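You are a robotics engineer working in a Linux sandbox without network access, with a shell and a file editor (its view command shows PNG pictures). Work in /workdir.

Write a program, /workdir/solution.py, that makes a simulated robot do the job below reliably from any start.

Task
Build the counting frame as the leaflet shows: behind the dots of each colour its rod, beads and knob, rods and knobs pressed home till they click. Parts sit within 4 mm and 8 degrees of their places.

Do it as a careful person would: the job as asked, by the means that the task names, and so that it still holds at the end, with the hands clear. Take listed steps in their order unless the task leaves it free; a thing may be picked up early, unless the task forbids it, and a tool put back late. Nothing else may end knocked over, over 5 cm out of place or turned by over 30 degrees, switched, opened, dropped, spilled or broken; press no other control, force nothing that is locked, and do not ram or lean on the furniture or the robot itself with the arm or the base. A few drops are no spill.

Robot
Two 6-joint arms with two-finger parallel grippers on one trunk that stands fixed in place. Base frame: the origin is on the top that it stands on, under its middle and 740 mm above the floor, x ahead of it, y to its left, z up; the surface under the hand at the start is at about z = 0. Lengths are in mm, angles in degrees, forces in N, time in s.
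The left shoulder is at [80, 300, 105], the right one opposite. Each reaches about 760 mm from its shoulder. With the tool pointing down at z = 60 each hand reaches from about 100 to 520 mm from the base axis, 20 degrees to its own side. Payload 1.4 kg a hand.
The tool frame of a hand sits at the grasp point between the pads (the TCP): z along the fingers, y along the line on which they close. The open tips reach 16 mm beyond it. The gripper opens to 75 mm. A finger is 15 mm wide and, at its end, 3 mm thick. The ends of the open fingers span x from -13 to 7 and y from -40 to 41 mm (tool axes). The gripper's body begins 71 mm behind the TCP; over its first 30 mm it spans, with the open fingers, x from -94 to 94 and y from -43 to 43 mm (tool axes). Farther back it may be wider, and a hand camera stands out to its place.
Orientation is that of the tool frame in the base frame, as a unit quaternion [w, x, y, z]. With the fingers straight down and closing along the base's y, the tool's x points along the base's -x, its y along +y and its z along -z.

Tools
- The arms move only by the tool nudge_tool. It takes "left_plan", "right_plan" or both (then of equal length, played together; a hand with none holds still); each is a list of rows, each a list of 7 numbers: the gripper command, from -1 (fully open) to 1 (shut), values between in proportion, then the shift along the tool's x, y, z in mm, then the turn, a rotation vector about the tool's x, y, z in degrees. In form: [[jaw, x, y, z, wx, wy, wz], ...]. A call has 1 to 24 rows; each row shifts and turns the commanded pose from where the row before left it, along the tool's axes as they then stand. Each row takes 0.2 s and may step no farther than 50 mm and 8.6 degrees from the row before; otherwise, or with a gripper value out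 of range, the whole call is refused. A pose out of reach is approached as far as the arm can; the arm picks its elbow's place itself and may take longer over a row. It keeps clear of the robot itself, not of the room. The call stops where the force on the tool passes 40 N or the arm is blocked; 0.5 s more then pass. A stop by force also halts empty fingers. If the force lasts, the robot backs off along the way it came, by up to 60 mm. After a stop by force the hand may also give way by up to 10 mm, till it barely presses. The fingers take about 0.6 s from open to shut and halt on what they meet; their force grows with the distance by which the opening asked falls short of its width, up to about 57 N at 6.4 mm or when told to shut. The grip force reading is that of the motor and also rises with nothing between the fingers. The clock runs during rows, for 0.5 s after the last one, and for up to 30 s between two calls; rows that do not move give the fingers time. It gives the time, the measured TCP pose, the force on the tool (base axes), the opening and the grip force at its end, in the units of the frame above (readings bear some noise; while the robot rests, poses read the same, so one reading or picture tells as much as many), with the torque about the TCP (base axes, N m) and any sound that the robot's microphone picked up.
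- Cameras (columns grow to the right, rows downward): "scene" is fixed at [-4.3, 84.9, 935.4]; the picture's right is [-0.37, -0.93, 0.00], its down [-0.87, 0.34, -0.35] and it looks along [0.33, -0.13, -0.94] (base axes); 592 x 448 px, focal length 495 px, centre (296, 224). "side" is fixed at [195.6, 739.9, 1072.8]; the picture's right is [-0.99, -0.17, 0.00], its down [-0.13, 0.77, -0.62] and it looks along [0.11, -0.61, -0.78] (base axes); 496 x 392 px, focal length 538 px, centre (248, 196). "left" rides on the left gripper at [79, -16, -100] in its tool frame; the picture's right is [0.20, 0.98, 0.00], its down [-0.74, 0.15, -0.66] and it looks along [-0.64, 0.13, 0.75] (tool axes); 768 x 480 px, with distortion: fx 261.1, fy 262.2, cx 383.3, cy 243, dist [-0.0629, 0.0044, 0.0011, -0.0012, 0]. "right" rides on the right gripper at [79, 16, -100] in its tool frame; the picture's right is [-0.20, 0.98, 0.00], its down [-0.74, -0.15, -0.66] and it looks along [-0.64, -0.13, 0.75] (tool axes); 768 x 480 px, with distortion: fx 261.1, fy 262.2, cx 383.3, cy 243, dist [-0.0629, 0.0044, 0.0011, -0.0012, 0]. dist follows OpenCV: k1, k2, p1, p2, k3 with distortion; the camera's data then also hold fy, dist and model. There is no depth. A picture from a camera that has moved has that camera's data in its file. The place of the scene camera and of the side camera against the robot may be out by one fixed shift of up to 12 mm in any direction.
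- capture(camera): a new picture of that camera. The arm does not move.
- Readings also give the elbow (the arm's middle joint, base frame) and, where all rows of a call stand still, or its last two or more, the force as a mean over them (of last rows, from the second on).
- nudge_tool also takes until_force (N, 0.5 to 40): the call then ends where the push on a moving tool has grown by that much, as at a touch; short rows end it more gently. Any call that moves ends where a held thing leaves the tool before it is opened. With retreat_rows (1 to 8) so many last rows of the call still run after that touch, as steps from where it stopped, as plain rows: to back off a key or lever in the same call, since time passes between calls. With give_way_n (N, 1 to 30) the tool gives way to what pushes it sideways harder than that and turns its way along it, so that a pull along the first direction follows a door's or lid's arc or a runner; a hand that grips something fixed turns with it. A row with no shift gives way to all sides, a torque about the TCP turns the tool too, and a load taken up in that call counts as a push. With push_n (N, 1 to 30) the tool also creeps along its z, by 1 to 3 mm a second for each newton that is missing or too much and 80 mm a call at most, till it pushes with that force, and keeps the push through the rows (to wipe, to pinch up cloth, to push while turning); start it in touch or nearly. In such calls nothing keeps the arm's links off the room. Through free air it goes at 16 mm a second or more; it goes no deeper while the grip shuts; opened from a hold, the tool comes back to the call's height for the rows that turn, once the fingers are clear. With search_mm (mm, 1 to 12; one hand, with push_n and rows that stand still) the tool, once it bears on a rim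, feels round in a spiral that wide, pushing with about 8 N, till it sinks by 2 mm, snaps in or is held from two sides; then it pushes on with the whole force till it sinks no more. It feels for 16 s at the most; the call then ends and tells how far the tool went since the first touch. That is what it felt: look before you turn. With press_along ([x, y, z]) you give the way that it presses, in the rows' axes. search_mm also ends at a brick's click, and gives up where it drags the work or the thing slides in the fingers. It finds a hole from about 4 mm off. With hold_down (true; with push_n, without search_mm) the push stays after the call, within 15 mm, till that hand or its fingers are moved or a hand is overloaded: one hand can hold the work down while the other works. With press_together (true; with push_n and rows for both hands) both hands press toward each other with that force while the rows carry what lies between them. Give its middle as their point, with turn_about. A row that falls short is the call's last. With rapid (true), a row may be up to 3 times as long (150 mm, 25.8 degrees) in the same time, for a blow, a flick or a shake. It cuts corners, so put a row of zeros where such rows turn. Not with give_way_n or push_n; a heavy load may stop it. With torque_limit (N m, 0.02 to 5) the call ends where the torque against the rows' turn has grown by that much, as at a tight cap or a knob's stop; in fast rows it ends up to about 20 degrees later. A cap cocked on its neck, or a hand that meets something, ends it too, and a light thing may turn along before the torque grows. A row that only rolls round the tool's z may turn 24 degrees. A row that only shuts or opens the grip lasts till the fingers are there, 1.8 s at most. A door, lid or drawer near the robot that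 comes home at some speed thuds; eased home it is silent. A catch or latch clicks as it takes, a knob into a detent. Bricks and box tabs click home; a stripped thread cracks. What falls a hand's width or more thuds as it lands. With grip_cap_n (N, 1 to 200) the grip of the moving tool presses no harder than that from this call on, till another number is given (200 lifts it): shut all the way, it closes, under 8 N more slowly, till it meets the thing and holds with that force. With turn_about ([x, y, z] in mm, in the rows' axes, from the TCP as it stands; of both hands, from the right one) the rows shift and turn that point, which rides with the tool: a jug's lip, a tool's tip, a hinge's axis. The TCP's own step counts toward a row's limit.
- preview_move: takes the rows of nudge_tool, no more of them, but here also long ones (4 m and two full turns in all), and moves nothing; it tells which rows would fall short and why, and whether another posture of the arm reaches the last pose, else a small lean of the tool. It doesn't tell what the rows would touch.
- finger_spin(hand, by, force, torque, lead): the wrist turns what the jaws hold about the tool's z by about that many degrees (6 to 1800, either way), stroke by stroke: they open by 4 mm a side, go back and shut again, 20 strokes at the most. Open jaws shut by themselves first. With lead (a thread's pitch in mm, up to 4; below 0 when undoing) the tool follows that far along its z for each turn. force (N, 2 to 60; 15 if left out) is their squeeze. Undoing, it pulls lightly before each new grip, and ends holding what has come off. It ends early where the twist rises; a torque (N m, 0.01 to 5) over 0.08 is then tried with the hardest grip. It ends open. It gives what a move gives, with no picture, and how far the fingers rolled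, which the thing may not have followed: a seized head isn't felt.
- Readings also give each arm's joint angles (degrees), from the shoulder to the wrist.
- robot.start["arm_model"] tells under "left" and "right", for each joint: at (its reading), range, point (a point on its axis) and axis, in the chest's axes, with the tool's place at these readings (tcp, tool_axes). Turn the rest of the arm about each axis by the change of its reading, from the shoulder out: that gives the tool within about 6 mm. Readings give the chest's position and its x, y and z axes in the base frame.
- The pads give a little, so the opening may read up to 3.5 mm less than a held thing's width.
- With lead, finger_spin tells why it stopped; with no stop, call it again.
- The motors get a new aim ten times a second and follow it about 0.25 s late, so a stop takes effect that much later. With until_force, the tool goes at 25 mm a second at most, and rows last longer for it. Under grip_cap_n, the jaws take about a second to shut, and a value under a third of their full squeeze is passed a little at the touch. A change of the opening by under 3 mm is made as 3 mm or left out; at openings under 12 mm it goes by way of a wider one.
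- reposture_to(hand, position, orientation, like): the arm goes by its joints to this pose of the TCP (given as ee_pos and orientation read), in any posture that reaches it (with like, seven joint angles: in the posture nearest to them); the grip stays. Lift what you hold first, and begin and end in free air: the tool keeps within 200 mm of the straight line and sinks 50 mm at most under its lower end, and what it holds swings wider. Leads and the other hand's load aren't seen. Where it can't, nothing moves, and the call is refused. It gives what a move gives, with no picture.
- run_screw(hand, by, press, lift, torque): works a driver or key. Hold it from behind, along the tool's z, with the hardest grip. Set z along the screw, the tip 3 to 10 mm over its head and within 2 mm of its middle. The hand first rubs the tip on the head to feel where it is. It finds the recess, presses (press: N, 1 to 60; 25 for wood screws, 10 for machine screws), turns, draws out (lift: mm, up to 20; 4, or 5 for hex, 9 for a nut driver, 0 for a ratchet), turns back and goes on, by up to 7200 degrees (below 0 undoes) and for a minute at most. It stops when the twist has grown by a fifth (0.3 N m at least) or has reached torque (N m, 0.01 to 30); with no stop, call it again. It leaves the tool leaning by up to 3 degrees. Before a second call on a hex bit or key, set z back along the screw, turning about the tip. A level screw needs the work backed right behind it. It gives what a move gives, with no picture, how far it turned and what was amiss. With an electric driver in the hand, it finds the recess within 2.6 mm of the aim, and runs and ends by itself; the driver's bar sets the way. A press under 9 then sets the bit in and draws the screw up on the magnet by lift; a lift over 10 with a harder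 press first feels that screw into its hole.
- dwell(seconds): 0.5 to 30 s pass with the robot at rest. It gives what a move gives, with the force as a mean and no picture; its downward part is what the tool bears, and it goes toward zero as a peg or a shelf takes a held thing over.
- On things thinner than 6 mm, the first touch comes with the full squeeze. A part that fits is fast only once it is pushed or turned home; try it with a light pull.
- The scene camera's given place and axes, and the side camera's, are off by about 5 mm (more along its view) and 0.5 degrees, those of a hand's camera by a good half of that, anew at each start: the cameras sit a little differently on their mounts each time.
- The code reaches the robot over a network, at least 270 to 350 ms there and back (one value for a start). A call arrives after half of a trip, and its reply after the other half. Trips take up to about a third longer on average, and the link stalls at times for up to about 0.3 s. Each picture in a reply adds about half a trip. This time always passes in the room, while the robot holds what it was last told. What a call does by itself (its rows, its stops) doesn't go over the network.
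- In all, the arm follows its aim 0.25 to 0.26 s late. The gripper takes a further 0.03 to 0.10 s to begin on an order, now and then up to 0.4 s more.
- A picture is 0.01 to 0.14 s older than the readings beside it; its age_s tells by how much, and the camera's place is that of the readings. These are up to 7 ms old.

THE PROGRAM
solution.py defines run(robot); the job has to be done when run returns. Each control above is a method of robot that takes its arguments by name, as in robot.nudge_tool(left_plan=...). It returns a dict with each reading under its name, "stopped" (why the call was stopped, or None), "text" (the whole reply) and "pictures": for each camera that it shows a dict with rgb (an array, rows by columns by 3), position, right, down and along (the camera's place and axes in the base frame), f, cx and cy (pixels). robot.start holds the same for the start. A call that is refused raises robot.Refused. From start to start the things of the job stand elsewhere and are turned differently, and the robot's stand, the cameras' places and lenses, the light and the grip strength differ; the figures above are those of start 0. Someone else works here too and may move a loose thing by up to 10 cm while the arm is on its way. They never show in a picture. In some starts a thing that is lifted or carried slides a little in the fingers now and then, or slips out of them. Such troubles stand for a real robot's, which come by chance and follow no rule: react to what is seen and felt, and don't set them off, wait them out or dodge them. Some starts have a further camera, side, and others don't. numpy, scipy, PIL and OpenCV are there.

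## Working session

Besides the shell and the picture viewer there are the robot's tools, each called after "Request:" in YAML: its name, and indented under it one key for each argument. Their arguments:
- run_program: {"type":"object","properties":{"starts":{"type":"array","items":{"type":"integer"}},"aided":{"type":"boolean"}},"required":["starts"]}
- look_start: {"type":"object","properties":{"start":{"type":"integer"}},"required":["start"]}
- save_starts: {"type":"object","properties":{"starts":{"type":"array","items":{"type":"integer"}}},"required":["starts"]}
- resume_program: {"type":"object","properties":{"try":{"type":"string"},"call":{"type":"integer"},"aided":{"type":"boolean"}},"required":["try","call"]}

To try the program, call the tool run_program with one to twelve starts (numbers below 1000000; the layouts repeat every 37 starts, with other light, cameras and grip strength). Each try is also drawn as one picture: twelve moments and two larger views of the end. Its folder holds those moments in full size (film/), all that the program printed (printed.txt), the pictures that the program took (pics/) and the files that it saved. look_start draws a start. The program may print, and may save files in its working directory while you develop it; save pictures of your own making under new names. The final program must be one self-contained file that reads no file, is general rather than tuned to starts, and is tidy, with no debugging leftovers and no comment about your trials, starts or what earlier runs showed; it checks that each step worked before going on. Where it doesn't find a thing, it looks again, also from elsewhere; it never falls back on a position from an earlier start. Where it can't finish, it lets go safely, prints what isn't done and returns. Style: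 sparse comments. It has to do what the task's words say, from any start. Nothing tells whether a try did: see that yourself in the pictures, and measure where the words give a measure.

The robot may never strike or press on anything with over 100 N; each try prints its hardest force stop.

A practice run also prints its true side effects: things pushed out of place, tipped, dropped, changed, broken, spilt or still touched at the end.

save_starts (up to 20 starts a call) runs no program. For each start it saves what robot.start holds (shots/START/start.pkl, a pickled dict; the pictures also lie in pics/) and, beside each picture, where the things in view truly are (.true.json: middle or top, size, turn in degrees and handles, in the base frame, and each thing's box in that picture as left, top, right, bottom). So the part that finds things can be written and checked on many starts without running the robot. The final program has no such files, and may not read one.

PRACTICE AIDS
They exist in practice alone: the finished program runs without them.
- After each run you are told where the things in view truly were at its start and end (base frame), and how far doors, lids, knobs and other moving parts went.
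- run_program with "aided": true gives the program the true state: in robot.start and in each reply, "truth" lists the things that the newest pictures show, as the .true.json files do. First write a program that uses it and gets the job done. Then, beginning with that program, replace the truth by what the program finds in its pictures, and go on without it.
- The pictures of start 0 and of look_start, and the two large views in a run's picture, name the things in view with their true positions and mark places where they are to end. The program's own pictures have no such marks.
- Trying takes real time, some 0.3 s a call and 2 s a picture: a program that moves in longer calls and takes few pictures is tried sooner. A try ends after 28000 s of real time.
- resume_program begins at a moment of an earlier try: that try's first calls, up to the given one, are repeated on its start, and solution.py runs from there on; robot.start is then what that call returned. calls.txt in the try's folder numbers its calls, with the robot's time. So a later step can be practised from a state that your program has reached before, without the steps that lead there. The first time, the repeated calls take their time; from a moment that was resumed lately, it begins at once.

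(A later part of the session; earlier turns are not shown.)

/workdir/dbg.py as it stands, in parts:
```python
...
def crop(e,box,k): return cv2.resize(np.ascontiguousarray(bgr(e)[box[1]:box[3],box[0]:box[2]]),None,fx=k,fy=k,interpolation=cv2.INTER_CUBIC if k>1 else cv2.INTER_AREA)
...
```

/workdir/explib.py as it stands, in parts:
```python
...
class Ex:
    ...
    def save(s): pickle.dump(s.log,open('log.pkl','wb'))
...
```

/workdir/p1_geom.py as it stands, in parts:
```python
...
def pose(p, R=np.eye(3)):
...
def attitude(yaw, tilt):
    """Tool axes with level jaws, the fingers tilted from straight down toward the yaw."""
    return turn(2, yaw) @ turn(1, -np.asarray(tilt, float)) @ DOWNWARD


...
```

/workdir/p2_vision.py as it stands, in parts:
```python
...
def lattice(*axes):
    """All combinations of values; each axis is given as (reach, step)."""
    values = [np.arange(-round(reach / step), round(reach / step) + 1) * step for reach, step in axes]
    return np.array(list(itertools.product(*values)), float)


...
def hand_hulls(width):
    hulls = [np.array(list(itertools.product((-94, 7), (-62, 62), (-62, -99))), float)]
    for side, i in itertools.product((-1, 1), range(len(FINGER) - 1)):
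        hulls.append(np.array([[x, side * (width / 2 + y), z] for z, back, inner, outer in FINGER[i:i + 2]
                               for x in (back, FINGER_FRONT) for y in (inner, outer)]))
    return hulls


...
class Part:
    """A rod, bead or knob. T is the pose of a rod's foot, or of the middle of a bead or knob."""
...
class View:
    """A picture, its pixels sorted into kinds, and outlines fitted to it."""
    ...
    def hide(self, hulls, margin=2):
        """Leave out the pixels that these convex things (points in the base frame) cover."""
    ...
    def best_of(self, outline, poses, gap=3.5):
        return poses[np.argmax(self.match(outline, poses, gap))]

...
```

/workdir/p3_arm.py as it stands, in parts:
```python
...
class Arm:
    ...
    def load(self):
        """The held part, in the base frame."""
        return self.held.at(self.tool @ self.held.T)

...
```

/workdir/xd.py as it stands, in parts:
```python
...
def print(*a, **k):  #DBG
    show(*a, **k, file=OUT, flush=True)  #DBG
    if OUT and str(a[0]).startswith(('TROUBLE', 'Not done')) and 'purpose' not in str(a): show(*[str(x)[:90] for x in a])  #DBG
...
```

View /workdir/runs/058_start57/film.png

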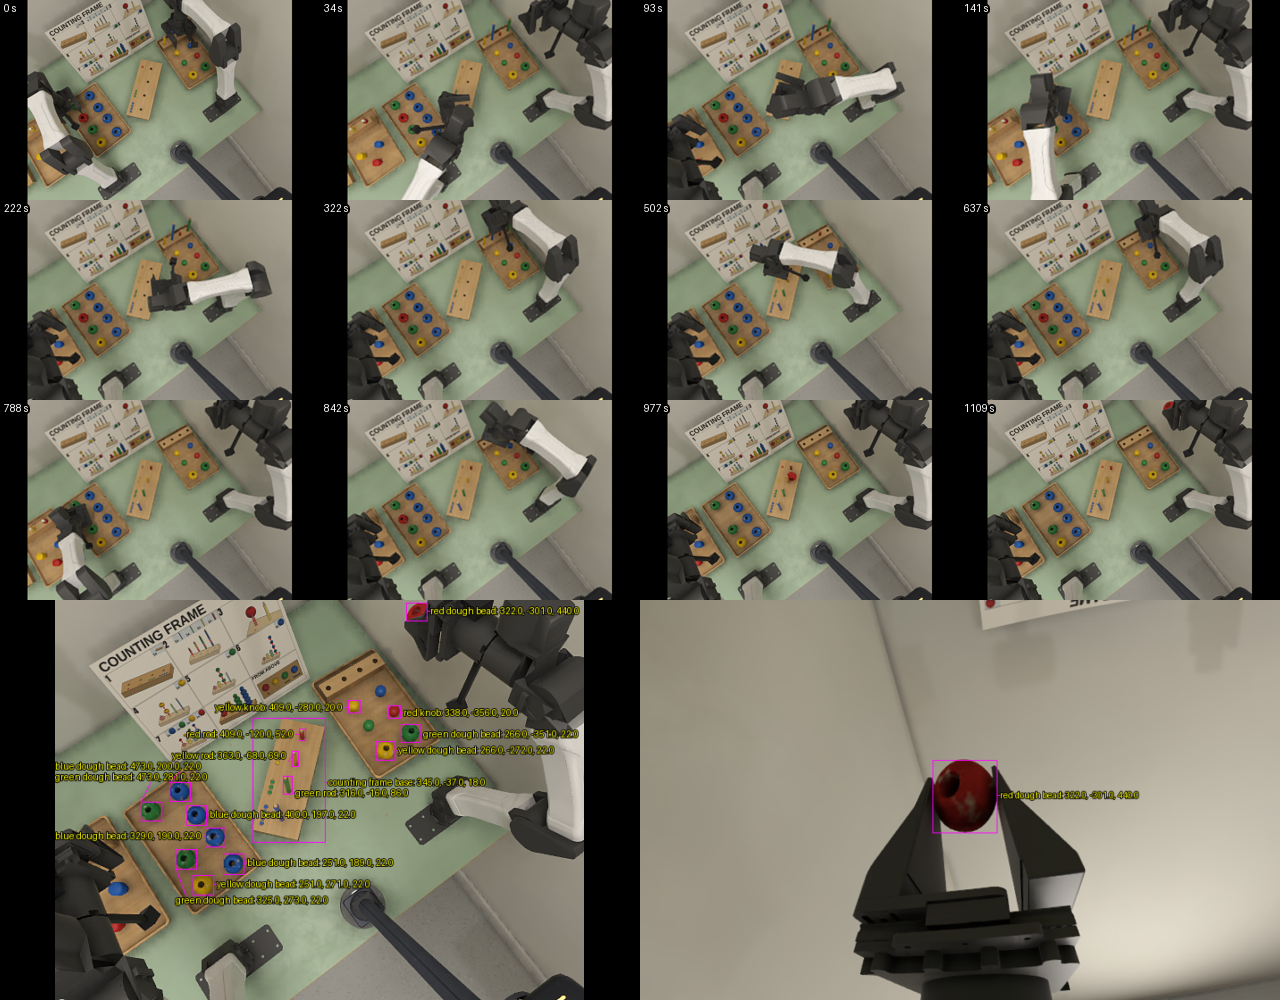

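```bash
cd /workdir; cat p4_room.py | grep -v '#DBG' | sed -n 1,135p; ls runs/058_start57/pics/*.png | sed 's/.*\///' | tail -75 | tr '\n' ' '
```

```text
# ---------------------------------------------------------------- the room

class Room:
    """What stands where, and ways for an arm between it all."""
    POLE = string([0, 0, 20], [-60, 0, 700], 50, 60)
    PACE = np.array([7.0, 7, 6, 4, 3.5, 2])

    def __init__(self, arms):
        self.arms, self.board = arms, None
        self.loose, self.fitted, self.trays, self.rack = [], [], [], np.zeros((0, 4))
        self.floor, self.back, self.left, self.right = 195.0, 450.0, 900.0, -430.0
        self.random = np.random.default_rng(0)

    def built(self, colour=None):
        """The parts that sit on the board, in the base frame."""
        return [part.at(self.board @ part.T) for part in self.fitted if colour in (None, part.colour)]

    def spots(self, part):
        """The part at each free spot in the trays."""
        taken = np.vstack([self.rack[:, :2], [[0, 0]]] + [p.place[:2] for p in self.loose])
        places = [p for tray in self.trays for p in apply(tray, lattice((105, 35), (45, 45), (0, 1)))]
        return [part.at(pose(p + (TRAY_FLOOR + part.below) * UP)) for p in places if norm(taken - p[:2], axis=1).min() > 58]

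    def clearance(self, arm, q, opening, held=None, skip=(), low=False):
        """Least gap round the arm at each posture. low: the fingertips and the held part may go down to the work."""
        if len(q) > 100:
            return np.concatenate([self.clearance(arm, q[i:i + 100], opening, held, skip, low) for i in range(0, len(q), 100)])
        hand = arm.hand(opening)
        tips, bare = hand[:, 2] > -16, len(hand)
        if held is not None:
            hand = np.vstack([hand, held.balls()])
            tips = np.r_[tips, np.ones(len(hand) - len(tips), bool)]
        T, (links, radii), n = arm.kin.forward(q), arm.link_balls(q), len(hand)
        P = np.concatenate([hand[:, :3] @ T[:, :3, :3].transpose(0, 2, 1) + T[:, None, :3, 3], links], 1)
        x, y, z = np.moveaxis(P, -1, 0)

        def gap_to(balls, points):
            gaps = cdist(points.reshape(-1, 3), balls[:, :3]) - balls[:, 3]
            return gaps.min(1, initial=999).reshape(points.shape[:2])

        back = max([self.back] + [part.place[0] + 30 for part in self.loose])
        others = [other.balls(Arm.PARK if low else other.joints) + [0, 0, 0, 10] for other in self.arms if other is not arm]
        parts = [part.balls() for part in self.loose if part not in skip]
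        parts += [moved(self.board, part.balls()) for part in self.fitted if part not in skip]
        gap = np.min([gap_to(np.vstack([self.POLE] + others + parts), P), y - self.right,
                      np.maximum((back - x) * 0.85 + z * 0.53, np.minimum(z - 270, back + 150 - x))], 0)
        near = [gap[:, :n], arm.column_gaps(q - arm.errors[:6], hand), np.maximum(self.left - y, z - 90)[:, :n],
                norm(P[:, :n, None] - links[:, None, 1:7:2], axis=3).min(2) - 45]
        for tray in self.trays:
            rim = abs(box_gap(abs(apply(inv(tray), P[:, :n])[..., :2]) - TRAY_HALF + 14) - 14 + TRAY_WALL / 2) - TRAY_WALL / 2
            near.append(np.where(np.arange(n) < bare, box_gap(np.stack([rim, z[:, :n] - TRAY_TOP], -1)), 99))
        rack = box_gap(np.stack([gap_to(self.rack, P[:, :n] * [1, 1, 0]), z[:, :n] - RACK_TOP], -1))
        gap[:, :n] = np.min(near + [np.where((np.arange(n) < bare) & (z[:, :n] < RACK_TOP), rack, 99)], 0)
        beneath = np.minimum(z[:, :n] - self.floor, rack)
        if self.board is not None:
            beneath = np.minimum(beneath, box_gap(abs(apply(inv(self.board), P[:, :n])) - [*BASE_HALF, BASE_TOP]))
        gap[:, :n] = np.minimum(gap[:, :n], np.where(tips & low, 99, beneath))
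        return (gap - np.r_[hand[:, 3], radii]).min(1)

    def leg(self, a, b):
        return np.linspace(a, b, 2 + int(norm((b - a) * self.PACE) / 7))

    def waypoints(self, arm, ends):
        points = []
        for q in ends:
            T = arm.kin.forward(q)
            ways = unit(np.array([UP, -T[:3, 2], T[:3, 0] - T[:3, 2], T[:3, 0] * [1, 1, 0]]))
            points += list(arm.kin.inverse(shifted(T, np.vstack([ways * 45, ways * 95]))))
            points += [q - [0, lift, 0, 0, 0, 0] for lift in (8, 18, 35)]
        mix = self.random.uniform(-0.1, 1.1, (60, 1)).clip(0, 1)
        spread = self.random.uniform([-12, -50, -20, -15, -10, -10], [12, 0, 25, 15, 10, 10], (60, 6))
        points = np.array(points + [Arm.PARK] + list(ends[0] + mix * (ends[1] - ends[0]) + spread))
        return points[arm.room(points) > 2]

    def route(self, arm, goal, opening):
        """The cheapest way to a posture, as legs (joints, least gap); nearness to things costs much."""
        def gaps(q):
            return self.clearance(arm, q, opening, arm.held)

        ends = np.array([arm.joints, goal])
        least = min(4, gaps(ends).min() - 1.5)
        nodes = self.waypoints(arm, ends)
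        nodes = np.vstack([ends, nodes[gaps(nodes) > max(least, 4)]])
        cost = cdist(nodes * self.PACE, nodes * self.PACE) + 50
        tight = np.full(cost.shape, np.nan)
        for count in itertools.count():
            # Legs are checked only when a way would use them; unchecked ones grow dearer, so the search ends.
            total, before = dijkstra(cost * np.where(np.isnan(tight), 1.03 ** count, 1), indices=0, return_predecessors=True)
            if np.isinf(total[1]) or count > 400:
                raise Trouble("no free way for the %s arm" % arm.side)
            way = [1]
            while way[0]:
                way.insert(0, before[way[0]])
            legs = list(zip(way, way[1:]))
            fresh = [leg for leg in legs if np.isnan(tight[leg])]
            if not fresh:
                return [(nodes[j], tight[i, j]) for i, j in legs]
            for i, j in fresh:
                gap = gaps(self.leg(nodes[i], nodes[j]))
                tight[i, j] = tight[j, i] = gap.min()
                cost[i, j] += 0.3 * (np.maximum(24 - gap, 0) ** 2).sum() if gap.min() > least else np.inf
                cost[j, i] = cost[i, j]

    def travel(self, arm, goal):
        opening = arm.width if arm.held else max(arm.opening, arm.width)
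        for q, gap in self.route(arm, goal, opening):
            arm.follow(self.leg(arm.joints, q)[1:], np.clip(1.5 * gap, 10, 32))

    def burden(self, arm, poses, opening, held=None, skip=(), push=0):
        """How awkward each run of tool poses (runs by rows) is, with a push at its end; inf where it cannot be done."""
        q = arm.kin.inverse(poses)
        room, out = arm.room(q).min(1), np.full(len(q), np.inf)
        pushed = q[:, -1] + arm.lead_for(q[:, -1], -push * UP, np.zeros(3))
        room = np.minimum(room, arm.room(pushed) + 5)
        able = room > 2.5
        if able.any():
            gap = self.clearance(arm, q[able].reshape(-1, 6), opening, held, skip, True).reshape(able.sum(), -1).min(1)
            cramped = (arm.hand(0)[:, 3] - arm.column_gaps(arm.as_read(pushed[able]), arm.hand(0))).max(1)
            stretched = np.maximum(13 - room[able], 0) ** 2 / 12 + 4 * np.maximum(6 - room[able], 0)
            out[able] = (np.maximum(20 - gap, 0) ** 2 / 10 + stretched + np.maximum(cramped, 0)
                         + abs(q[able, -1, 4:]) @ [0.04, 0.01] + np.where(gap > 1, 0, np.inf))
        return out

    def hidden(self, arm, poses, part):
        """For each tool pose, how far other parts reach into the camera's line of sight to this one."""
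        eyes = (poses @ arm.lens())[:, None, :3, 3]
        lines = eyes + np.linspace(0, 0.75, 8)[:, None] * (part.place - eyes)
        balls = np.vstack([self.POLE] + [other.balls() for other in self.loose + self.built() if other is not part])
        gaps = (cdist(lines.reshape(-1, 3), balls[:, :3]) - balls[:, 3]).reshape(len(poses), -1)
        return np.maximum(10 - gaps.min(1), 0)

    def lookouts(self, arm, points, reach, steep, level=False):
        """Free postures from which the hand's camera has these points well in view. level: as at work."""
198_right.png 201_right.png 204_right.png 206_right.png 208_right.png 210_right.png 215_right.png 228_right.png 230_scene.png 231_scene.png 232_side.png 235_left.png 238_left.png 240_left.png 245_right.png 249_right.png 251_right.png 255_right.png 257_right.png 262_right.png 265_right.png 267_right.png 269_right.png 272_right.png 277_right.png 288_left.png 290_left.png 292_left.png 300_left.png 305_left.png 307_left.png 309_left.png 311_left.png 320_scene.png 321_scene.png 322_side.png 325_left.png 328_left.png 330_left.png 334_right.png 338_right.png 341_right.png 346_left.png 348_left.png 350_left.png 355_left.png 359_left.png 363_left.png 367_left.png 371_left.png 373_left.png 376_scene.png 377_right.png 379_right.png 382_right.png 385_right.png 387_scene.png 388_side.png 391_left.png 394_left.png 396_left.png 400_right.png 403_right.png 407_right.png 410_right.png 412_right.png 414_right.png 416_right.png 418_right.png 420_right.png 424_right.png 429_right.png 431_right.png 433_right.png 435_right.png 
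```

```bash
cd /workdir && cat > strip.py <<'E'
import sys, glob, re
from PIL import Image, ImageDraw
d=sys.argv[1]; ns=[int(a) for a in sys.argv[2:]]
W,H=256,256
out=Image.new('RGB',(W*6,H*((len(ns)+5)//6)))
for i,n in enumerate(ns):
    f=glob.glob(d+'/pics/%03d_*.png'%n)[0]
    b=Image.open(f).crop((250,70,506,326))
    ImageDraw.Draw(b).text((4,4),f.split('/')[-1],fill=(255,255,0))
    out.paste(b,(W*(i%6),H*(i//6)))
out.save('ends.png')
E
python3 strip.py runs/058_start57 290 292 300 305 307 309 311 346 348 350 355 359 363 367 371 373 377 379 382 385 410 412 414 416 418 420 424 429 431 433
```

```text
(no output)
```

View /workdir/ends.png

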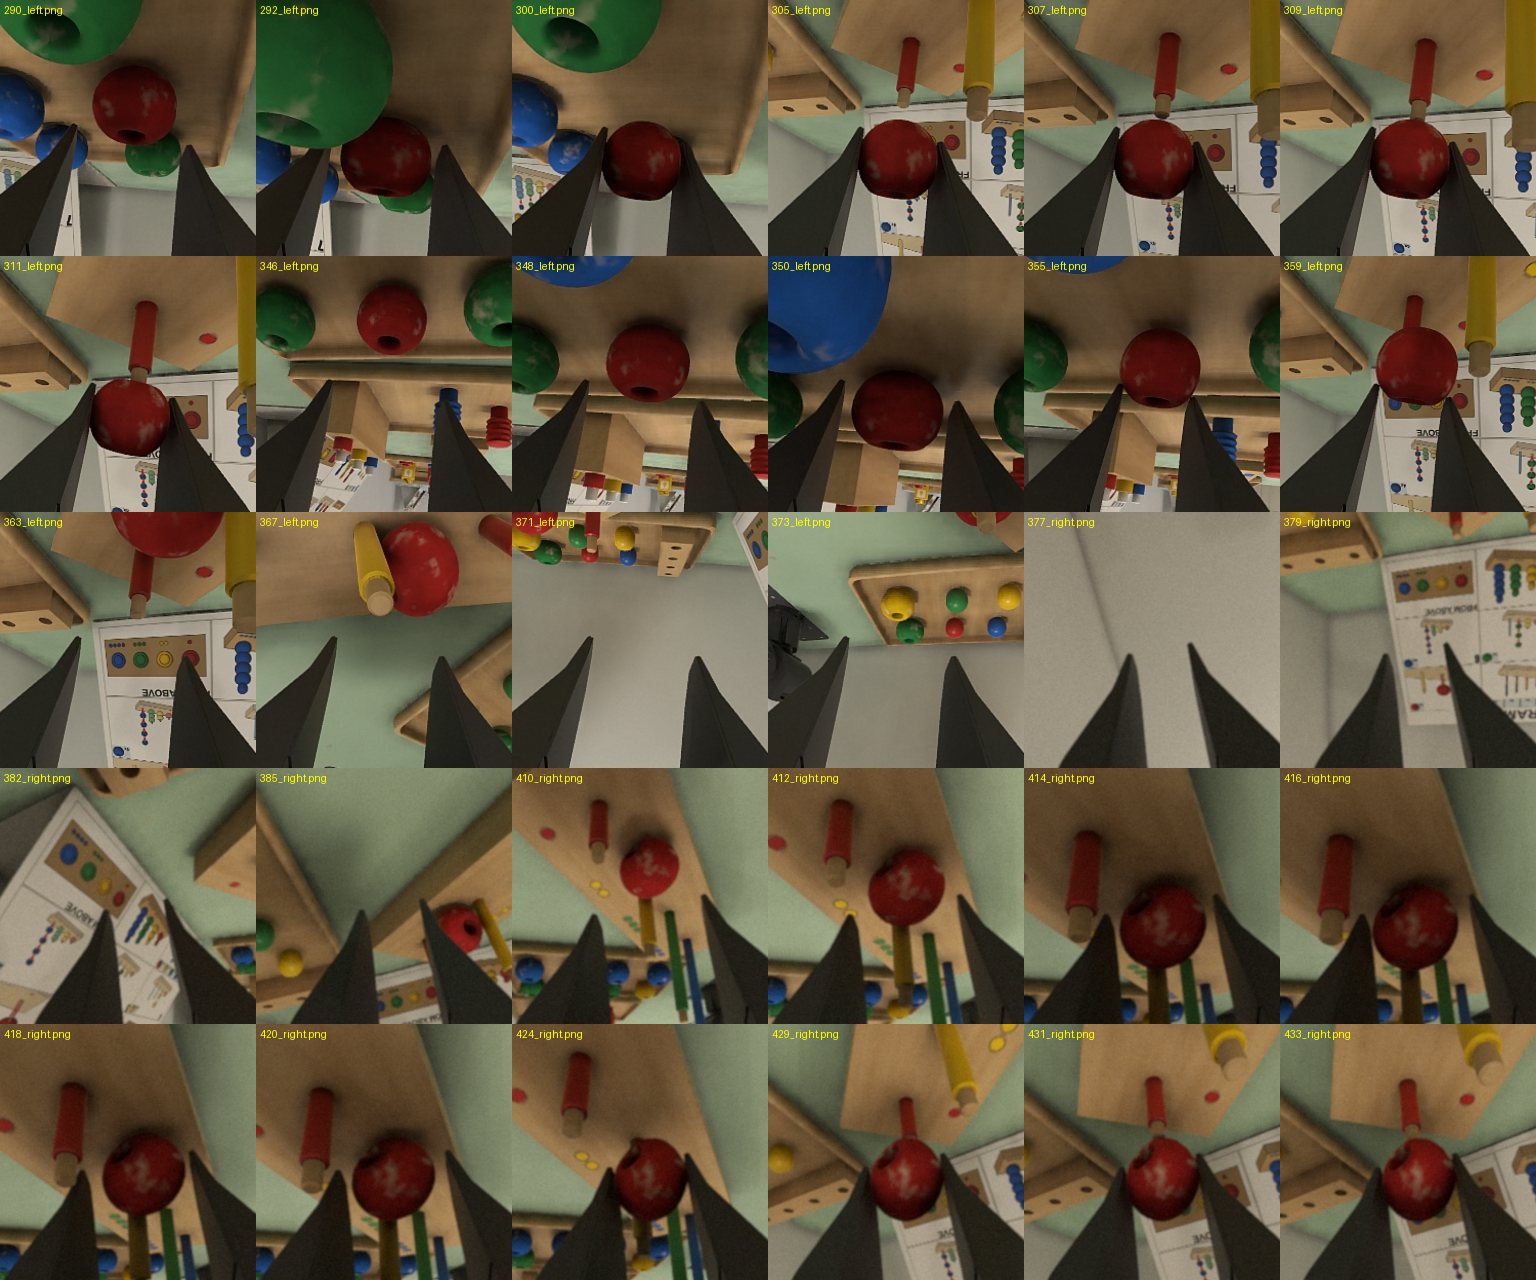

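```bash
cd /workdir && grep -v '#DBG' p2_vision.py | sed -n '165,545p'
```

```text
                               for x in (back, FINGER_FRONT) for y in (inner, outer)]))
    return hulls


def string(a, b, radius, step):
    """Balls (x, y, z, radius) in a row from a to b."""
    a, b = np.asarray(a, float), np.asarray(b, float)
    P = np.linspace(a, b, 2 + int(norm(b - a) / step))
    return np.c_[P, np.full(len(P), radius)]


def moved(T, balls):
    return np.c_[apply(T, balls[:, :3]), balls[:, 3]]


@functools.lru_cache(None)
def hand_balls(width, camera):
    balls, camera = [], np.array(camera)
    for side, z in itertools.product((-1, 1), np.arange(13.0, -66, -8.5)):
        back, inner, outer = finger_at(z)
        r, y = (outer - inner) / 2, side * (width + inner + outer) / 2
        balls.append(string([back + r, y, z], [FINGER_FRONT - r, y, z], r, 9 + r))
    for y, z in itertools.product(np.linspace(-37, 37, 6), (-72, -90)):
        balls.append(string([-86, y, z], [-1, y, z], 10, 16))
    return np.vstack(balls + [string([-45, 0, -110], [-45, 0, -200], 33, 25),
                              string([-10, 0, -135], camera + [10, 0, -14], 12, 16), [[*camera + [10, 0, -12], 25]]])


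class Part:
    """A rod, bead or knob. T is the pose of a rod's foot, or of the middle of a bead or knob."""
    RADIUS = {"rod": ROD_RADIUS, "bead": BEAD_RADIUS, "knob": KNOB_RADIUS}
    BELOW = {"rod": 0.0, "bead": BEAD_HEIGHT / 2, "knob": KNOB_RADIUS}

    def __init__(self, kind, colour, T=np.eye(4)):
        self.kind, self.colour, self.T = kind, colour, T
        self.name, self.radius, self.below = colour + " " + kind, self.RADIUS[kind], self.BELOW[kind]
        # The way that the bore of a bead runs, if it has tipped over.
        self.tipped = None

    @property
    def place(self):
        return self.T[:3, 3]

    @property
    def tip(self):
        return apply(self.T, -self.below * UP)

    def at(self, T):
        return Part(self.kind, self.colour, T)

    def outline(self, eye):
        return {"rod": rod_outline, "bead": bead_outline, "knob": knob_outline}[self.kind](self.colour, eye)

    def balls(self):
        if self.kind == "rod":
            return moved(self.T, string(5 * UP, (rod_length(self.colour) - 5) * UP, ROD_RADIUS + 0.5, 8))
        return np.array([[*self.place, self.radius]])

    def hull(self, eye):
        return apply(self.T, np.vstack([P for _, P, _ in self.outline(apply(inv(self.T), eye))]))


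# ---------------------------------------------------------------- pictures

TABLE_CHROMA = np.array([-0.09, -0.22])
CELL = 3.0
GROUND = np.stack(np.meshgrid(np.arange(20, 620, CELL), np.arange(-800, 560, CELL), [0.0], indexing="ij"), -1)[:, :, 0]


def balanced(chroma):
    """Chroma without the picture's colour cast, which the green table gives away."""
    off, cast = chroma[::4, ::4].reshape(-1, 2) - TABLE_CHROMA, np.zeros(2)
    for reach in (0.12, 0.08, 0.05):
        table = (abs(off - cast) < [reach, 1.4 * reach]).all(1) & (off.sum(1) < 0.1)
        if table.mean() > 0.04:
            cast = np.median(off[table], 0)
    return chroma - cast.astype(np.float32)


# The ways that a bead's bore may run.
BORES = np.vstack([UP] + [np.sin(tip) * spokes(round(45 * np.sin(tip))) + np.cos(tip) * UP for tip in np.radians(np.arange(8, 90, 8))])


class Fit:
    """A fitted pose, in the camera's frame (X) and the base frame (T), and how many outline points bear it out."""

    def __init__(self, X, T, information, seen, found):
        self.X, self.T, self.information, self.seen, self.found = X, T, information, seen.sum(), found.sum()
        self.share, self.shown = self.found / max(self.seen, 1), seen.mean()


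class View:
    """A picture, its pixels sorted into kinds, and outlines fitted to it."""

    def __init__(self, picture):
        self.focal = np.array([picture["f"], picture.get("fy", picture["f"])])
        self.middle = np.array([picture["cx"], picture["cy"]]) - 0.5
        self.dist = np.array(picture.get("dist", np.zeros(5)), float)
        axes = np.c_[picture["right"], picture["down"], picture["along"]]
        self.T = pose(picture["position"], Rotation.from_matrix(axes).as_matrix())
        self.rgb = cv2.GaussianBlur(np.asarray(picture["rgb"], np.float32), (0, 0), 0.6)
        log, value = np.log(self.rgb + 8), self.rgb.max(2)
        self.chroma = balanced(log[..., ::2] - log[..., 1:2])
        r, b = self.chroma[..., 0], self.chroma[..., 1]
        maps = {"red": ramp(r, 0.5, 0.8) * ramp(b, -0.75, -0.55),
                "yellow": ramp(-b, 0.7, 1.0) * ramp(r, -0.15, 0) * ramp(-r, -0.7, -0.5),
                "green": ramp(-r - b / 2, 0.28, 0.55) * ramp(-b, 0.1, 0.3) * ramp(-r, -0.08, 0.08),
                "blue": ramp(b - r, 0.05, 0.5) * ramp(b, -0.05, 0.12),
                "dark": 1.5 * np.log(160 / np.clip(value, 30, 160)),
                "hole": 1 - ramp(value / cv2.medianBlur(value.astype(np.uint8), 61).clip(1), 0.5, 0.8)}
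        maps["wood"] = ramp(r - b, 0.26, 0.4) * ramp(r, 0.01, 0.09) * (1 - maps["red"]) * (1 - maps["yellow"])
        self.maps = {kind: m.astype(np.float32) for kind, m in maps.items()}
        self.shape, self.soft = value.shape, {}
        self.clear = np.ones(self.shape, np.float32)

    def pixel(self, P):
        z = np.maximum(P[..., 2], 1e-3)
        x, y = P[..., 0] / z, P[..., 1] / z
        k1, k2, p1, p2, _ = self.dist
        r2 = np.minimum(x * x + y * y, 9)
        gain = 1 + k1 * r2 + k2 * r2 * r2
        u = x * gain + 2 * p1 * x * y + p2 * (r2 + 2 * x * x)
        v = y * gain + p1 * (r2 + 2 * y * y) + 2 * p2 * x * y
        return np.clip(np.stack([u, v], -1) * self.focal + self.middle, -3000, 3000)

    def project(self, points):
        return self.pixel(apply(inv(self.T), points))

    @staticmethod
    def sample(image, uv):
        uv = np.asarray(uv, np.float32)
        flat = uv.reshape(-1, uv.shape[-2], 2)
        return cv2.remap(image, flat, None, cv2.INTER_LINEAR).reshape(uv.shape[:-1] + image.shape[2:])

    def ground(self, image, z):
        """The image as a map of the table, for things at this height."""
        return self.sample(image, self.project(GROUND + z * UP))

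    def hide(self, hulls, margin=2):
        """Leave out the pixels that these convex things (points in the base frame) cover."""
        mask = np.ones(self.shape, np.uint8)
        for P in hulls:
            P = apply(inv(self.T), P)
            P = P[P[:, 2] > 5]
            if len(P) > 2:
                cv2.fillConvexPoly(mask, cv2.convexHull(np.rint(self.pixel(P)).astype(np.int32)), 0)
        view = copy.copy(self)
        view.clear = self.clear * cv2.erode(mask, np.ones((2 * margin + 1,) * 2))
        return view

    def whole(self):
        view = copy.copy(self)
        view.clear = np.ones_like(self.clear)
        return view

    def without(self, parts):
        return self.hide([part.hull(self.T[:3, 3]) for part in parts])

    def painted(self, part):
        """The share of the part's colour where it ought to show, or 0 if little of that is in view."""
        outside = self.whole().hide([part.hull(self.T[:3, 3])], 0).clear
        inside = cv2.erode(1 - outside, np.ones((3, 3))) > 0
        shown = inside & (self.clear > 0)
        return (self.maps[part.colour][shown] > 0.4).mean() if shown.sum() > max(0.25 * inside.sum(), 20) else 0

    def bores(self, bead):
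        """For each of the BORES, how clearly a dark mouth shows at its nearer end, and how it suits the bead's outline."""
        toward = unit(self.T[:3, 3] - bead.place)
        ends = BORES * np.sign(BORES @ toward)[:, None]
        across = unit(np.cross(ends, [0.6, 0.8, 0.1]))
        rings = spokes(10) @ np.stack([across, np.cross(ends, across), ends], 1)
        uv = np.stack([self.project(bead.place + 16 * ends[:, None] + radius * rings) for radius in (2, 5, 11)])
        values = self.sample(self.rgb.max(2), uv)
        inner, outer = values[:2].mean((0, 2)), np.percentile(values[2], 30, axis=1)
        shown = self.sample(self.clear, uv).min((0, 2)) * ramp(ends @ toward, 0.2, 0.5)
        unlike = np.min([norm(np.cross(BORES - way * bead.T[:3, 2], toward), axis=1) for way in (1, -1)], 0)
        return shown * np.maximum(outer - inner, 0) / (np.median(values[2]) + 10), 0.25 * np.exp(-(unlike / 0.35) ** 2)

    def edges(self, kind, P, N, reach):
        """How far outward the true edge lies from each outline point, and how a shift of the point moves it."""
        uv = self.pixel(P)
        along = unit(self.pixel(P + 0.1 * unit(np.cross(N, P))) - uv)
        out = along[:, ::-1] * [1, -1]
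        slope = np.stack([((self.pixel(P + 0.01 * e) - uv) * out).sum(1) * 100 for e in np.eye(3)], 1)
        flip = np.sign((slope * N).sum(1))[:, None]
        out, slope = out * flip, slope * flip
        steps, k = np.arange(-reach - 2.5, reach + 2.6, 0.5), 5
        inside = self.sample(self.maps[kind], uv[:, None] + steps[:, None] * out[:, None])
        total = np.cumsum(np.pad(inside, ((0, 0), (1, 0))), 1)
        i = np.arange(k, len(steps) - k)
        contrast = (total[:, i] - total[:, i - k] - total[:, i + k + 1] + total[:, i + 1]) / k
        best = np.argmax(contrast - 0.15 * abs(steps[i]) / reach, 1)
        offset, near = steps[i][best], np.arange(-2.5, 2.6, 0.5)
        for _ in range(2):
            spots = uv[:, None] + (offset[:, None] + near)[..., None] * out[:, None]
            colours = self.sample(self.rgb, spots) ** 2 / 128
            a, b = colours[:, :2].mean(1), colours[:, -2:].mean(1)
            noise = 9 * np.eye(3) + 0.02 * (a[:, :, None] * a[:, None] + b[:, :, None] * b[:, None])
            probe = np.linalg.solve(noise, (a - b)[..., None])[..., 0]
            mix = ((colours - b[:, None]) * probe[:, None]).sum(2) / np.maximum(((a - b) * probe).sum(1), 1e-3)[:, None]
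            offset = offset + np.clip((np.clip(mix[:, 1:-1], -0.1, 1.1).mean(1) - 0.5) * 4.5, -1.5, 1.5)
        seen = (self.sample(self.clear, uv[:, None] + near[:, None] * out[:, None]).min(1) > 0.99) & (P[:, 2] > 20)
        found = seen & (contrast.max(1) > 0.35) & (self.sample(self.clear, spots).min(1) > 0.99)
        return offset, slope, seen, found

    def fit(self, outline, T, spread, start=None, reaches=(6, 4, 2, 2), swell=0.02):
        """Lay outline(eye) on the picture's edges, beginning at the pose start, if one is given.

        spread is the doubt in the pose T (mm, degrees), swell that in how fat the thing looks (pixels)."""
        prior = np.diag(np.r_[spread, swell] ** -2.0)
        X0, X = inv(self.T) @ T, inv(self.T) @ (T if start is None else start)
        for reach in reaches:
            parts, rows = {}, []
            for kind, P, N in outline(inv(X)[:3, 3]):
                parts.setdefault(kind, []).append(np.c_[P, N])
            for kind, pieces in parts.items():
                P, N = np.hsplit(np.vstack(pieces), 2)
                if len(P):
                    offset, slope, seen, found = self.edges(kind, apply(X, P), N @ X[:3, :3].T, reach)
                    slope = slope @ X[:3, :3]
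                    rows.append(np.c_[slope, np.radians(np.cross(P, slope)), np.ones(len(P)), offset, seen, found])
            rows = np.vstack(rows)
            J, (offset, seen, found) = rows[:, :7], rows[:, 7:].T
            drift, x = np.r_[twist(inv(X0) @ X), 0], np.zeros(7)
            for k in range(8):
                weight = found / (1 + ((offset - J @ x) / max(0.8, reach * 0.85 ** k)) ** 2) ** 2
                information = J.T @ (J * weight[:, None])
                x = np.linalg.solve(information + prior, J.T @ (weight * offset) - prior @ drift)
            X = X @ pose(x[:3], rotation(x[3:6]))
        return Fit(X, self.T @ X, information[:6, :6], seen, found * (abs(offset - J @ x) < 1.3))

    def match(self, outline, poses, gap):
        """How well the outline matches at each of many poses near one another; gap is in pixels."""
        score, poses = np.zeros(len(poses)), inv(self.T) @ poses
        for kind, P, N in outline(inv(poses[len(poses) // 2])[:3, 3]):
            if len(P):
                if kind not in self.soft:
                    self.soft[kind] = cv2.GaussianBlur(self.maps[kind], (0, 0), 1.5)
                uv, beyond = (self.pixel(Q @ poses[:, :3, :3].transpose(0, 2, 1) + poses[:, None, :3, 3])
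                              for Q in (P, P + 0.1 * N))
                a, b = (uv + d * unit(beyond - uv) for d in (-gap, gap))
                step = np.tanh(self.sample(self.soft[kind], a) - self.sample(self.soft[kind], b))
                score += (step * self.sample(self.clear, a) * self.sample(self.clear, b)).sum(1)
        return score

    def best_of(self, outline, poses, gap=3.5):
        return poses[np.argmax(self.match(outline, poses, gap))]

    def swung(self, T, reach, step, roll=0):
        """The poses that T would have if the camera were turned by up to so many degrees."""
        swings = pose([0, 0, 0], rotation(lattice((reach, step), (reach, step), (roll, 3))))
        return self.T @ swings @ inv(self.T) @ T

    def search(self, outline, T, spread, guesses, tries):
        """The best of the fits that begin at the best few guesses, each well apart from the others."""
        score, fits = self.match(outline, guesses, 3.5), []
        spots = self.project(guesses[:, :3, 3])
        while len(fits) < tries and not any(fit.share > 0.9 for fit in fits):
            best = score.argmax()
            fits.append(self.fit(outline, T, spread, guesses[best], (8, 5, 3, 2, 2), 0.3))
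            score[norm(spots - spots[best], axis=1) < 10] = -np.inf
        return max(fits, key=lambda fit: fit.found * fit.share)


def flat(x, y, yaw):
    return pose(np.stack([x, y, 0 * np.asarray(x)], -1), turn(2, yaw))


def on_table(T):
    return flat(T[0, 3], T[1, 3], heading(T[:3, 0]))


def around(T, reach, step, swing=(0, 1)):
    """Poses on the level round T, and turned by up to the swing."""
    return T @ flat(*lattice((reach, step), (reach, step), swing).T)


def peaks(score, least, most):
    """Cells of the highest local peaks of a map."""
    cells = np.argwhere((score >= cv2.dilate(score, np.ones((9, 9)))) & (score > least))
    return [tuple(cell) for cell in sorted(cells, key=lambda cell: -score[tuple(cell)])[:most]]


def blur(image, mm):
    return cv2.GaussianBlur(image, (0, 0), mm / CELL)


def sight_racked(view, rod, lean=3.0):
    """Fit a rod that stands in the rack, where it can lean a little."""
    sunk = RACK_TOP - RACK_FLOOR
    T, G = rod.T @ pose(sunk * UP), lattice((10, 2), (10, 2), (lean, 3), (lean, 3))
    guesses = T @ pose(G[:, :3] * [1, 1, 0], turn(0, G[:, 2]) @ turn(1, G[:, 3]))
    outline = functools.partial(rod_outline, rod.colour, foot=-sunk * UP, low=sunk)
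    fit = view.fit(outline, T, [8, 8, 1, lean, lean, 0.01], view.best_of(outline, guesses), swell=1)
    fit.T = fit.T @ pose(-sunk * UP)
    return fit


def sight_loose(view, part, reach, tipped):
    """Fit a loose part within reach of its place. tipped: a bead may lie on its side."""
    if part.kind == "rod":
        return sight_racked(view, part, 1.4)
    start = view.best_of(part.outline, around(part.T, reach, 2))
    fit = view.fit(part.outline, part.T, [8, 8, 2, 0.3, 0.3, 0.01], start, (5, 3, 2), 0.15 if part.kind == "bead" else 0.5)
    if tipped and part.kind == "bead" and 0.35 < fit.share < 0.8:
        for R in turn(2, [0, 60, 120]) @ turn(1, 80):
            T = pose(part.place + 2 * UP, R)
            lying = view.fit(part.outline, T, [4, 4, 4, 30, 30, 0.01], pose(fit.T[:3, 3], R), (6, 5, 3, 2), 0.15)
            if lying.share > max(fit.share + 0.1, 0.8):
                return lying
    return fit


def spot_parts(view, board, begun):
    """Loose parts in a picture: a rating of each sighting, the part, and the signs of a bead's bore.

    Once the work has begun, a bead may have fallen, and lie on its side or on the board."""
    found = []
    floors = [("rod", RACK_FLOOR), ("bead", TRAY_FLOOR), ("knob", TRAY_FLOOR)] + [("bead", BASE_TOP)] * begun
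    for (kind, floor), colour in itertools.product(floors, COLOURS):
        part = Part(kind, colour)
        rest = floor + part.below
        heights = np.arange(RACK_TOP + 5, rod_length(colour) - 5, 9) if kind == "rod" else [rest]
        painted = np.mean([view.ground(view.maps[colour] * view.clear, z) for z in heights], 0)
        for cell in peaks(blur(painted, 0.6 * part.radius) - blur(painted, 1.5 * part.radius), 0.15, 7):
            T = pose(GROUND[cell] + rest * UP)
            sight, on_board = view.T[:3, 3] - T[:3, 3], apply(inv(board), T[:3, 3])[:2]
            threaded = min(norm(on_board - socket(c)[:2]) for c in COLOURS) < 20
            if sight[2] > 0.4 * norm(sight) and (abs(on_board) < BASE_HALF).all() == (floor == BASE_TOP) and not threaded:
                fit = sight_loose(view, part.at(T), 6, begun)
                if fit.shown > 0.55 and fit.share > 0.66 and abs(fit.T[2, 3] - rest) < 9:
                    mouths, shapes = view.bores(part.at(fit.T)) if kind == "bead" else np.zeros((2, len(BORES)))
                    rating = fit.share * fit.shown - norm(sight) / 4000 + 0.3 * mouths.max()
                    found.append((rating, part.at(pose([*fit.T[:2, 3], rest])), mouths + shapes))
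    return found


def spot_board(view, fitted=(), headings=np.arange(0, 360, 2.0)):
    """Search a picture for the board. Returns the best fit, or None."""
    maps = {kind: blur(view.ground(view.maps[kind], BASE_TOP), 2) for kind in COLOURS + ("wood", "hole")}
    corners = lattice((140, 35), (50, 25), (0, 1))
    rim = corners[(abs(corners[:, :2]) == [140, 50]).any(1)]
    marks = [("wood", rim * [0.97, 0.92, 0], 2.0), ("wood", rim * [1.1, 1.28, 0], -2.0),
             ("hole", np.array([socket(colour) for colour in COLOURS]), 1.0)]
    marks += [(colour, dots(colour), 0.2 * beads_for(colour)) for colour in COLOURS]
    for part in fitted:
        if part.kind == "bead":
            maps[part] = blur(view.ground(view.maps[part.colour], part.place[2]), 12)
            marks.append((part, part.place[None], 2 / beads_for(part.colour)))
    cells = np.argwhere(blur(maps["wood"], 25 if fitted else 12) > 0.3)
    best, yaws = np.zeros(GROUND.shape[:2], np.float32), np.zeros(GROUND.shape[:2])
    padded = {kind: np.pad(image, 70) for kind, image in maps.items()}
    for yaw in headings:
        score = 0
        for kind, P, weight in marks:
            offsets = np.rint(P @ turn(2, yaw).T / CELL).astype(int)[:, :2] + 70
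            stride = [padded[kind].shape[1], 1]
            score = score + weight * padded[kind].take((offsets @ stride)[:, None] + cells @ stride).mean(0)
        better = tuple(cells[score > best[tuple(cells.T)]].T)
        yaws[better] = yaw
        np.maximum.at(best, tuple(cells.T), score)
    guesses = [flat(*GROUND[cell][:2], yaws[cell]) for cell in peaks(best, 1.5, 4)]
    outline = functools.partial(board_outline, fitted=fitted)
    fits = [view.without([part.at(T @ part.T) for part in fitted]).fit(outline, T, [8, 8, 4, 1, 1, 3]) for T in guesses]
    return max([fit for fit in fits if fit.found > 110 and fit.share > 0.58], key=lambda fit: fit.found, default=None)


def spot_wall(view, board):
    """The y of the wall on the right, where the table's colour ends."""
    chroma, clear = view.ground(view.chroma, 0), view.ground(view.clear, 0) > 0.99
    near = clear & (norm(GROUND - board[:3, 3], axis=2) < 220) & (view.ground(view.maps["wood"], 0) < 0.1)
    table = np.median(chroma[near], 0)
    bare = clear & (abs(blur(chroma, 3) - table) < [0.06, 0.15]).all(2)
    end = GROUND[0, np.argmax(cv2.erode(bare.astype(np.uint8), np.ones((7, 1))).sum(0) > 15), 1]
    return min(end, board[1, 3] - 200)


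def spot_tray(views, near):
    T = flat(near[0], near[1], 0)
    fits = [view.search(tray_outline, T, [50, 50, 0.1, 0.1, 0.1, 20], around(T, 55, 5, (24, 2)), 3) for view in views]
    return max([fit for fit in fits if fit.found > 70 and fit.share > 0.6], key=lambda fit: fit.found, default=None)
```

```bash
cd /workdir && cat runs/058_start57/pics/400_right.json | head -c 700; echo; grep -v '#DBG' p3_arm.py | sed -n '1,262p' | grep -n "def \|gripping" ; grep -n "def look" -A22 p3_arm.py | cut -c1-170; python3 - <<'E'
import glob
from PIL import Image, ImageDraw
ns=[387,388,391,394,396,400,403,407]
out=Image.new('RGB',(1536,720))
for i,n in enumerate(ns):
    f=glob.glob('runs/058_start57/pics/%03d_*.png'%n)[0]
    b=Image.open(f); b=b.resize((b.width*2//3,b.height*2//3)) if b.width>700 else b.resize((b.width*240//b.height,240))
    ImageDraw.Draw(b).text((4,4),f.split('/')[-1],fill=(255,255,0))
    out.paste(b,(512*(i%3),240*(i//3)))
out.save('ends.png')
E
```

```text
{"position": [272.9, -99.8, 382.8], "right": [0.7391, 0.3498, 0.5755], "down": [-0.0162, -0.8451, 0.5345], "along": [0.6733, -0.4043, -0.6191], "f": 261.1, "cx": 383.3, "cy": 243.0, "fy": 262.2, "dist": [-0.0629, 0.0044, 0.0011, -0.0012, 0], "model": "radial", "age_s": 0.052}
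20:    def __init__(self, robot, side):
33:    def take_readings(self, reply):
42:    def listen(self, reply):
45:    def bend(self, q, errors=None):
49:    def lens(self, errors=None):
55:    def joints(self):
59:    def tool(self):
63:    def load(self):
68:    def gripping(self):
71:    def carrying(self, T):
75:    def friction(self, q):
78:    def as_read(self, q):
81:    def room(self, q):
84:    def link_balls(self, q):
93:    def balls(self, q):
97:    def column(self):
100:    def column_gaps(self, read, hand):
106:    def hand(self, opening):
109:    def send(self, aims, **options):
132:    def reset_aim(self):
140:    def rows_along(self, path, speed):
156:    def led(self, rows):
169:    def follow(self, path, speed=30, free=True):
176:    def reckon(self, way):
184:    def glide(self, goal, speed=6, free=True):
191:    def inch(self, point, stops, free=False):
205:    def lead_for(self, q, force, point):
209:    def give(self):
213:    def grip(self, opening, rows=5, **options):
220:    def look(self):
227:    def find_fingers(self, views):
238:def fit_errors(arms, groups):
246:    def unpack(x):
250:    def misfit(x):
223:    def look(self):
224-        reply = self.robot.capture(camera=self.side)
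225-        self.listen(reply)
226-        if 'heard' in reply.get('text', ''): print('   !! capture', extra(reply))  #DBG
227-        view = View(reply["pictures"][self.side])
228-        view.T = self.tool @ self.lens()
229-        view.note = dict(tool=self.tool, width=self.width, side=self.side, arm=self)  #DBG
230-        return view.hide([apply(self.tool, P) for P in hand_hulls(self.width)], 3)
231-
232-    def find_fingers(self, views):
233-        """Correct the camera's place on the hand by where the open fingers show."""
234-        view = View(dict(self.robot.start["pictures"][self.side], rgb=np.mean([v.rgb for v in views], 0)))
235-        view.T = self.mount
236-        outline = functools.partial(finger_outline, self.width)
237-        start = view.best_of(outline, pose(lattice((12, 1.2), (12, 1.2), (8, 4))), 3)
238-        fit = view.fit(outline, np.eye(4), [3, 3, 4, 0.02, 0.02, 0.02], start, (5, 3, 2, 2))
239-        if fit.share > 0.4:
240-            self.mount = inv(fit.X)
241-
242-
243-def fit_errors(arms, groups):
244-    """Fit the arms' error models to sightings (arm, joints read, fit), grouped by where the board stood."""
245-    shots = [(k, *shot) for k, group in enumerate(groups) for shot in group]
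```

View /workdir/ends.png

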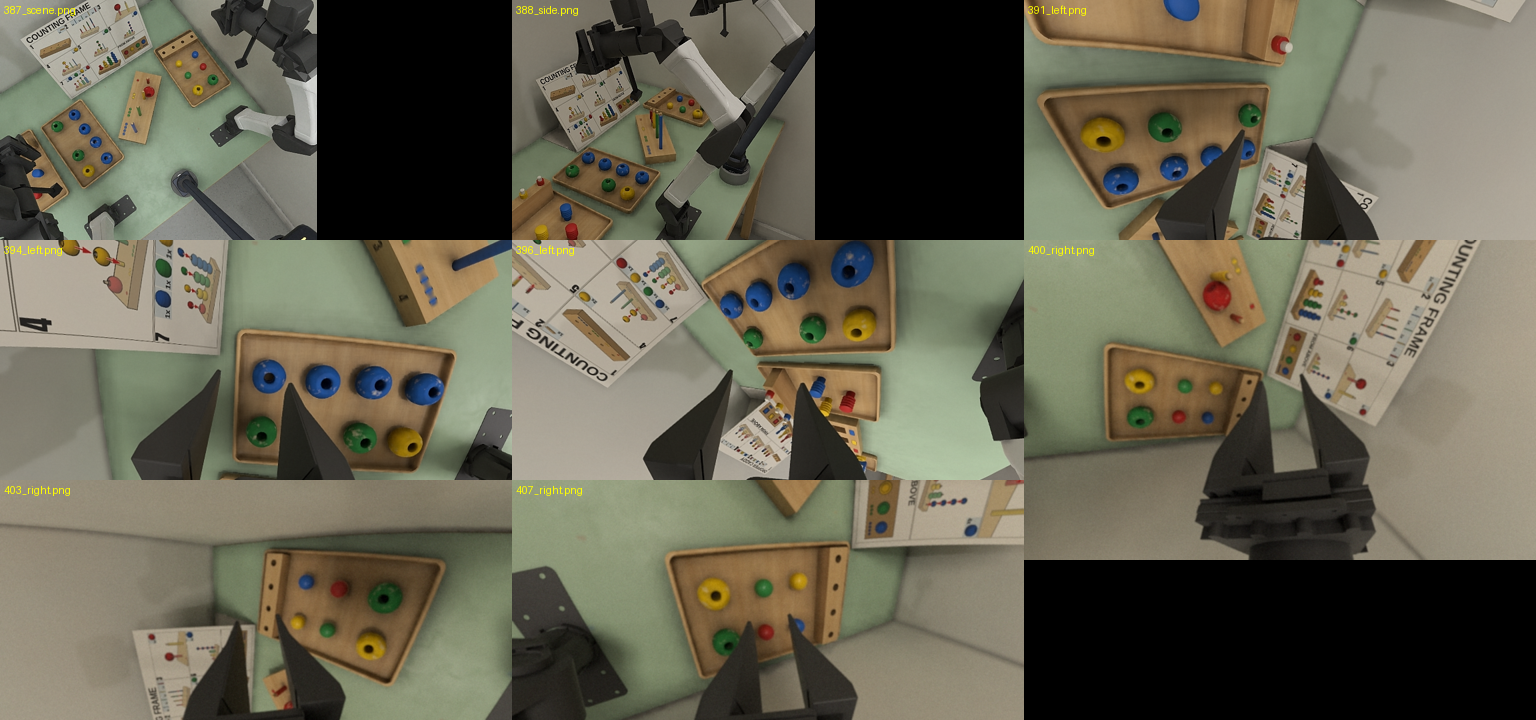

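```bash
cd /workdir && ls x*.py | tr '\n' ' '; echo; grep -l purpose x*.py | tr '\n' ' '; echo; sed -n 66,74p p3_arm.py; grep -v '#DBG' p3_arm.py | sed -n '109,131p'; cat > t80.py <<'E'
import json, glob, functools, numpy as np, solution as S
from PIL import Image
np.set_printoptions(precision=1, suppress=True)
def view(d,n):
    f=glob.glob(d+'/pics/%03d_*.png'%n)[0]
    p=json.load(open(f[:-3]+'json')); p['rgb']=np.array(Image.open(f).convert('RGB'))
    return S.View(p), f
MOUNT={'left':([79,-16,-100],[0.20,0.98,0],[-0.74,0.15,-0.66],[-0.64,0.13,0.75]),'right':([79,16,-100],[-0.20,0.98,0],[-0.74,-0.15,-0.66],[-0.64,-0.13,0.75])}
d='runs/058_start57'
for n in (300,305,307,309,311,355,359,424,429):
    v,f=view(d,n); side='left' if 'left' in f else 'right'
    p,*ax=MOUNT[side]; v.T=S.pose(p,S.Rotation.from_matrix(np.array(ax).T).as_matrix())
    v=v.hide(S.hand_hulls(40),3)
    T=S.pose([-1,0,5],S.attitude(0,15).T); held=S.Part('bead','red',T)
    outline=functools.partial(S.held_outline,held,40)
    for reach in (8,20):
        start=v.best_of(outline,T@S.pose(S.lattice((8,1),(0,1),(reach,1))))
        fit=v.fit(outline,T,[3,0.7,3,0.01,0.01,0.01],start,(4,3,2),0.15)
        print(n,reach,start[:3,3],fit.T[:3,3],round(fit.share,2),end=' | ')
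    print()
E
python3 t80.py
```

```text
xb.py xd.py xg.py xg2.py xg3.py xg4.py xg5.py xg6.py xg7.py xl.py xs.py 
xd.py xs.py 
        """The held part, in the base frame."""
        return self.held.at(self.tool @ self.held.T)

    @property
    def gripping(self):
        return self.opening == 0 and 0.65 < self.width / (2 * self.held.radius) < 1.15

    def carrying(self, T):
        """The tool pose that puts the held part's lower end at this pose."""
    def send(self, aims, **options):
        """Play these joint aims, one a row."""
        if not (self.kin.room(aims) > -9).all():
            raise Trouble("the %s arm cannot reach there" % self.side)
        jaw = float(np.clip(1 - self.opening / 37.5, -1, 1))
        aims = np.vstack([np.linspace(self.aim, aims[0], 2 + int(abs(aims[0] - self.aim).max() / 3))[1:-1], aims])
        for i in range(0, len(aims), 24):
            T = self.kin.forward(np.vstack([self.aim, aims[i:i + 24]]))
            steps = inv(T[:-1]) @ T[1:]
            rows = np.c_[np.full(len(steps), jaw), steps[:, :3, 3], rotvec(steps[:, :3, :3])]
            try:
                self.take_readings(self.robot.nudge_tool(**{self.side + "_plan": rows.tolist()}, **options))
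            except self.robot.Refused as refusal:
                self.reset_aim()
                raise Trouble("a move was refused: %s" % refusal)
            self.aim = aims[i:i + 24][-1].copy()
            if self.reply["stopped"]:
                self.aim = self.read.copy()
                raise Trouble("the %s arm was stopped: %s" % (self.side, self.reply["stopped"]))
            if "out of reach" in self.reply["text"]:
                self.reset_aim()
                raise Trouble("the %s arm fell short" % self.side)

300 8 [-8.  0. 10.] [-6.3 -0.5  7.3] 0.8 | 300 20 [-8.  0. 10.] [-6.3 -0.5  7.3] 0.8 | 
305 8 [-7.7  0.  10.9] [-4.9 -0.5  6.9] 0.8 | 305 20 [-7.7  0.  10.9] [-4.9 -0.5  6.9] 0.8 | 
307 8 [-7.7  0.  10.9] [-5.3 -0.6  7.4] 0.8 | 307 20 [-7.7  0.  10.9] [-5.3 -0.6  7.4] 0.8 | 
309 8 [-7.7  0.  10.9] [-5.3 -0.6  7.3] 0.86 | 309 20 [-7.7  0.  10.9] [-5.3 -0.6  7.3] 0.86 | 
311 8 [-8.  0. 10.] [-5.5 -0.3  6.8] 0.54 | 311 20 [-8.  0. 10.] [-5.5 -0.3  6.8] 0.54 | 
355 8 [ 7.8  0.  10.9] [2.4 0.3 5.2] 0.02 | 355 20 [11.9  0.  22.2] [13.  -0.8 23.9] 0.75 | 
359 8 [7.6 0.  9.9] [ 5.9 -0.1  9.8] 0.07 | 359 20 [11.9  0.  22.2] [16.5 -1.4 14. ] 0.5 | 
424 8 [-6.7  0.  14.8] [-0.6  0.   6.2] 0.46 | 424 20 [-6.7  0.  14.8] [-0.6  0.   6.2] 0.46 | 
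429 8 [-6.9  0.  13.8] [-1.2  0.3  6.4] 0.41 | 429 20 [-6.9  0.  13.8] [-1.2  0.3  6.4] 0.41 | 
```

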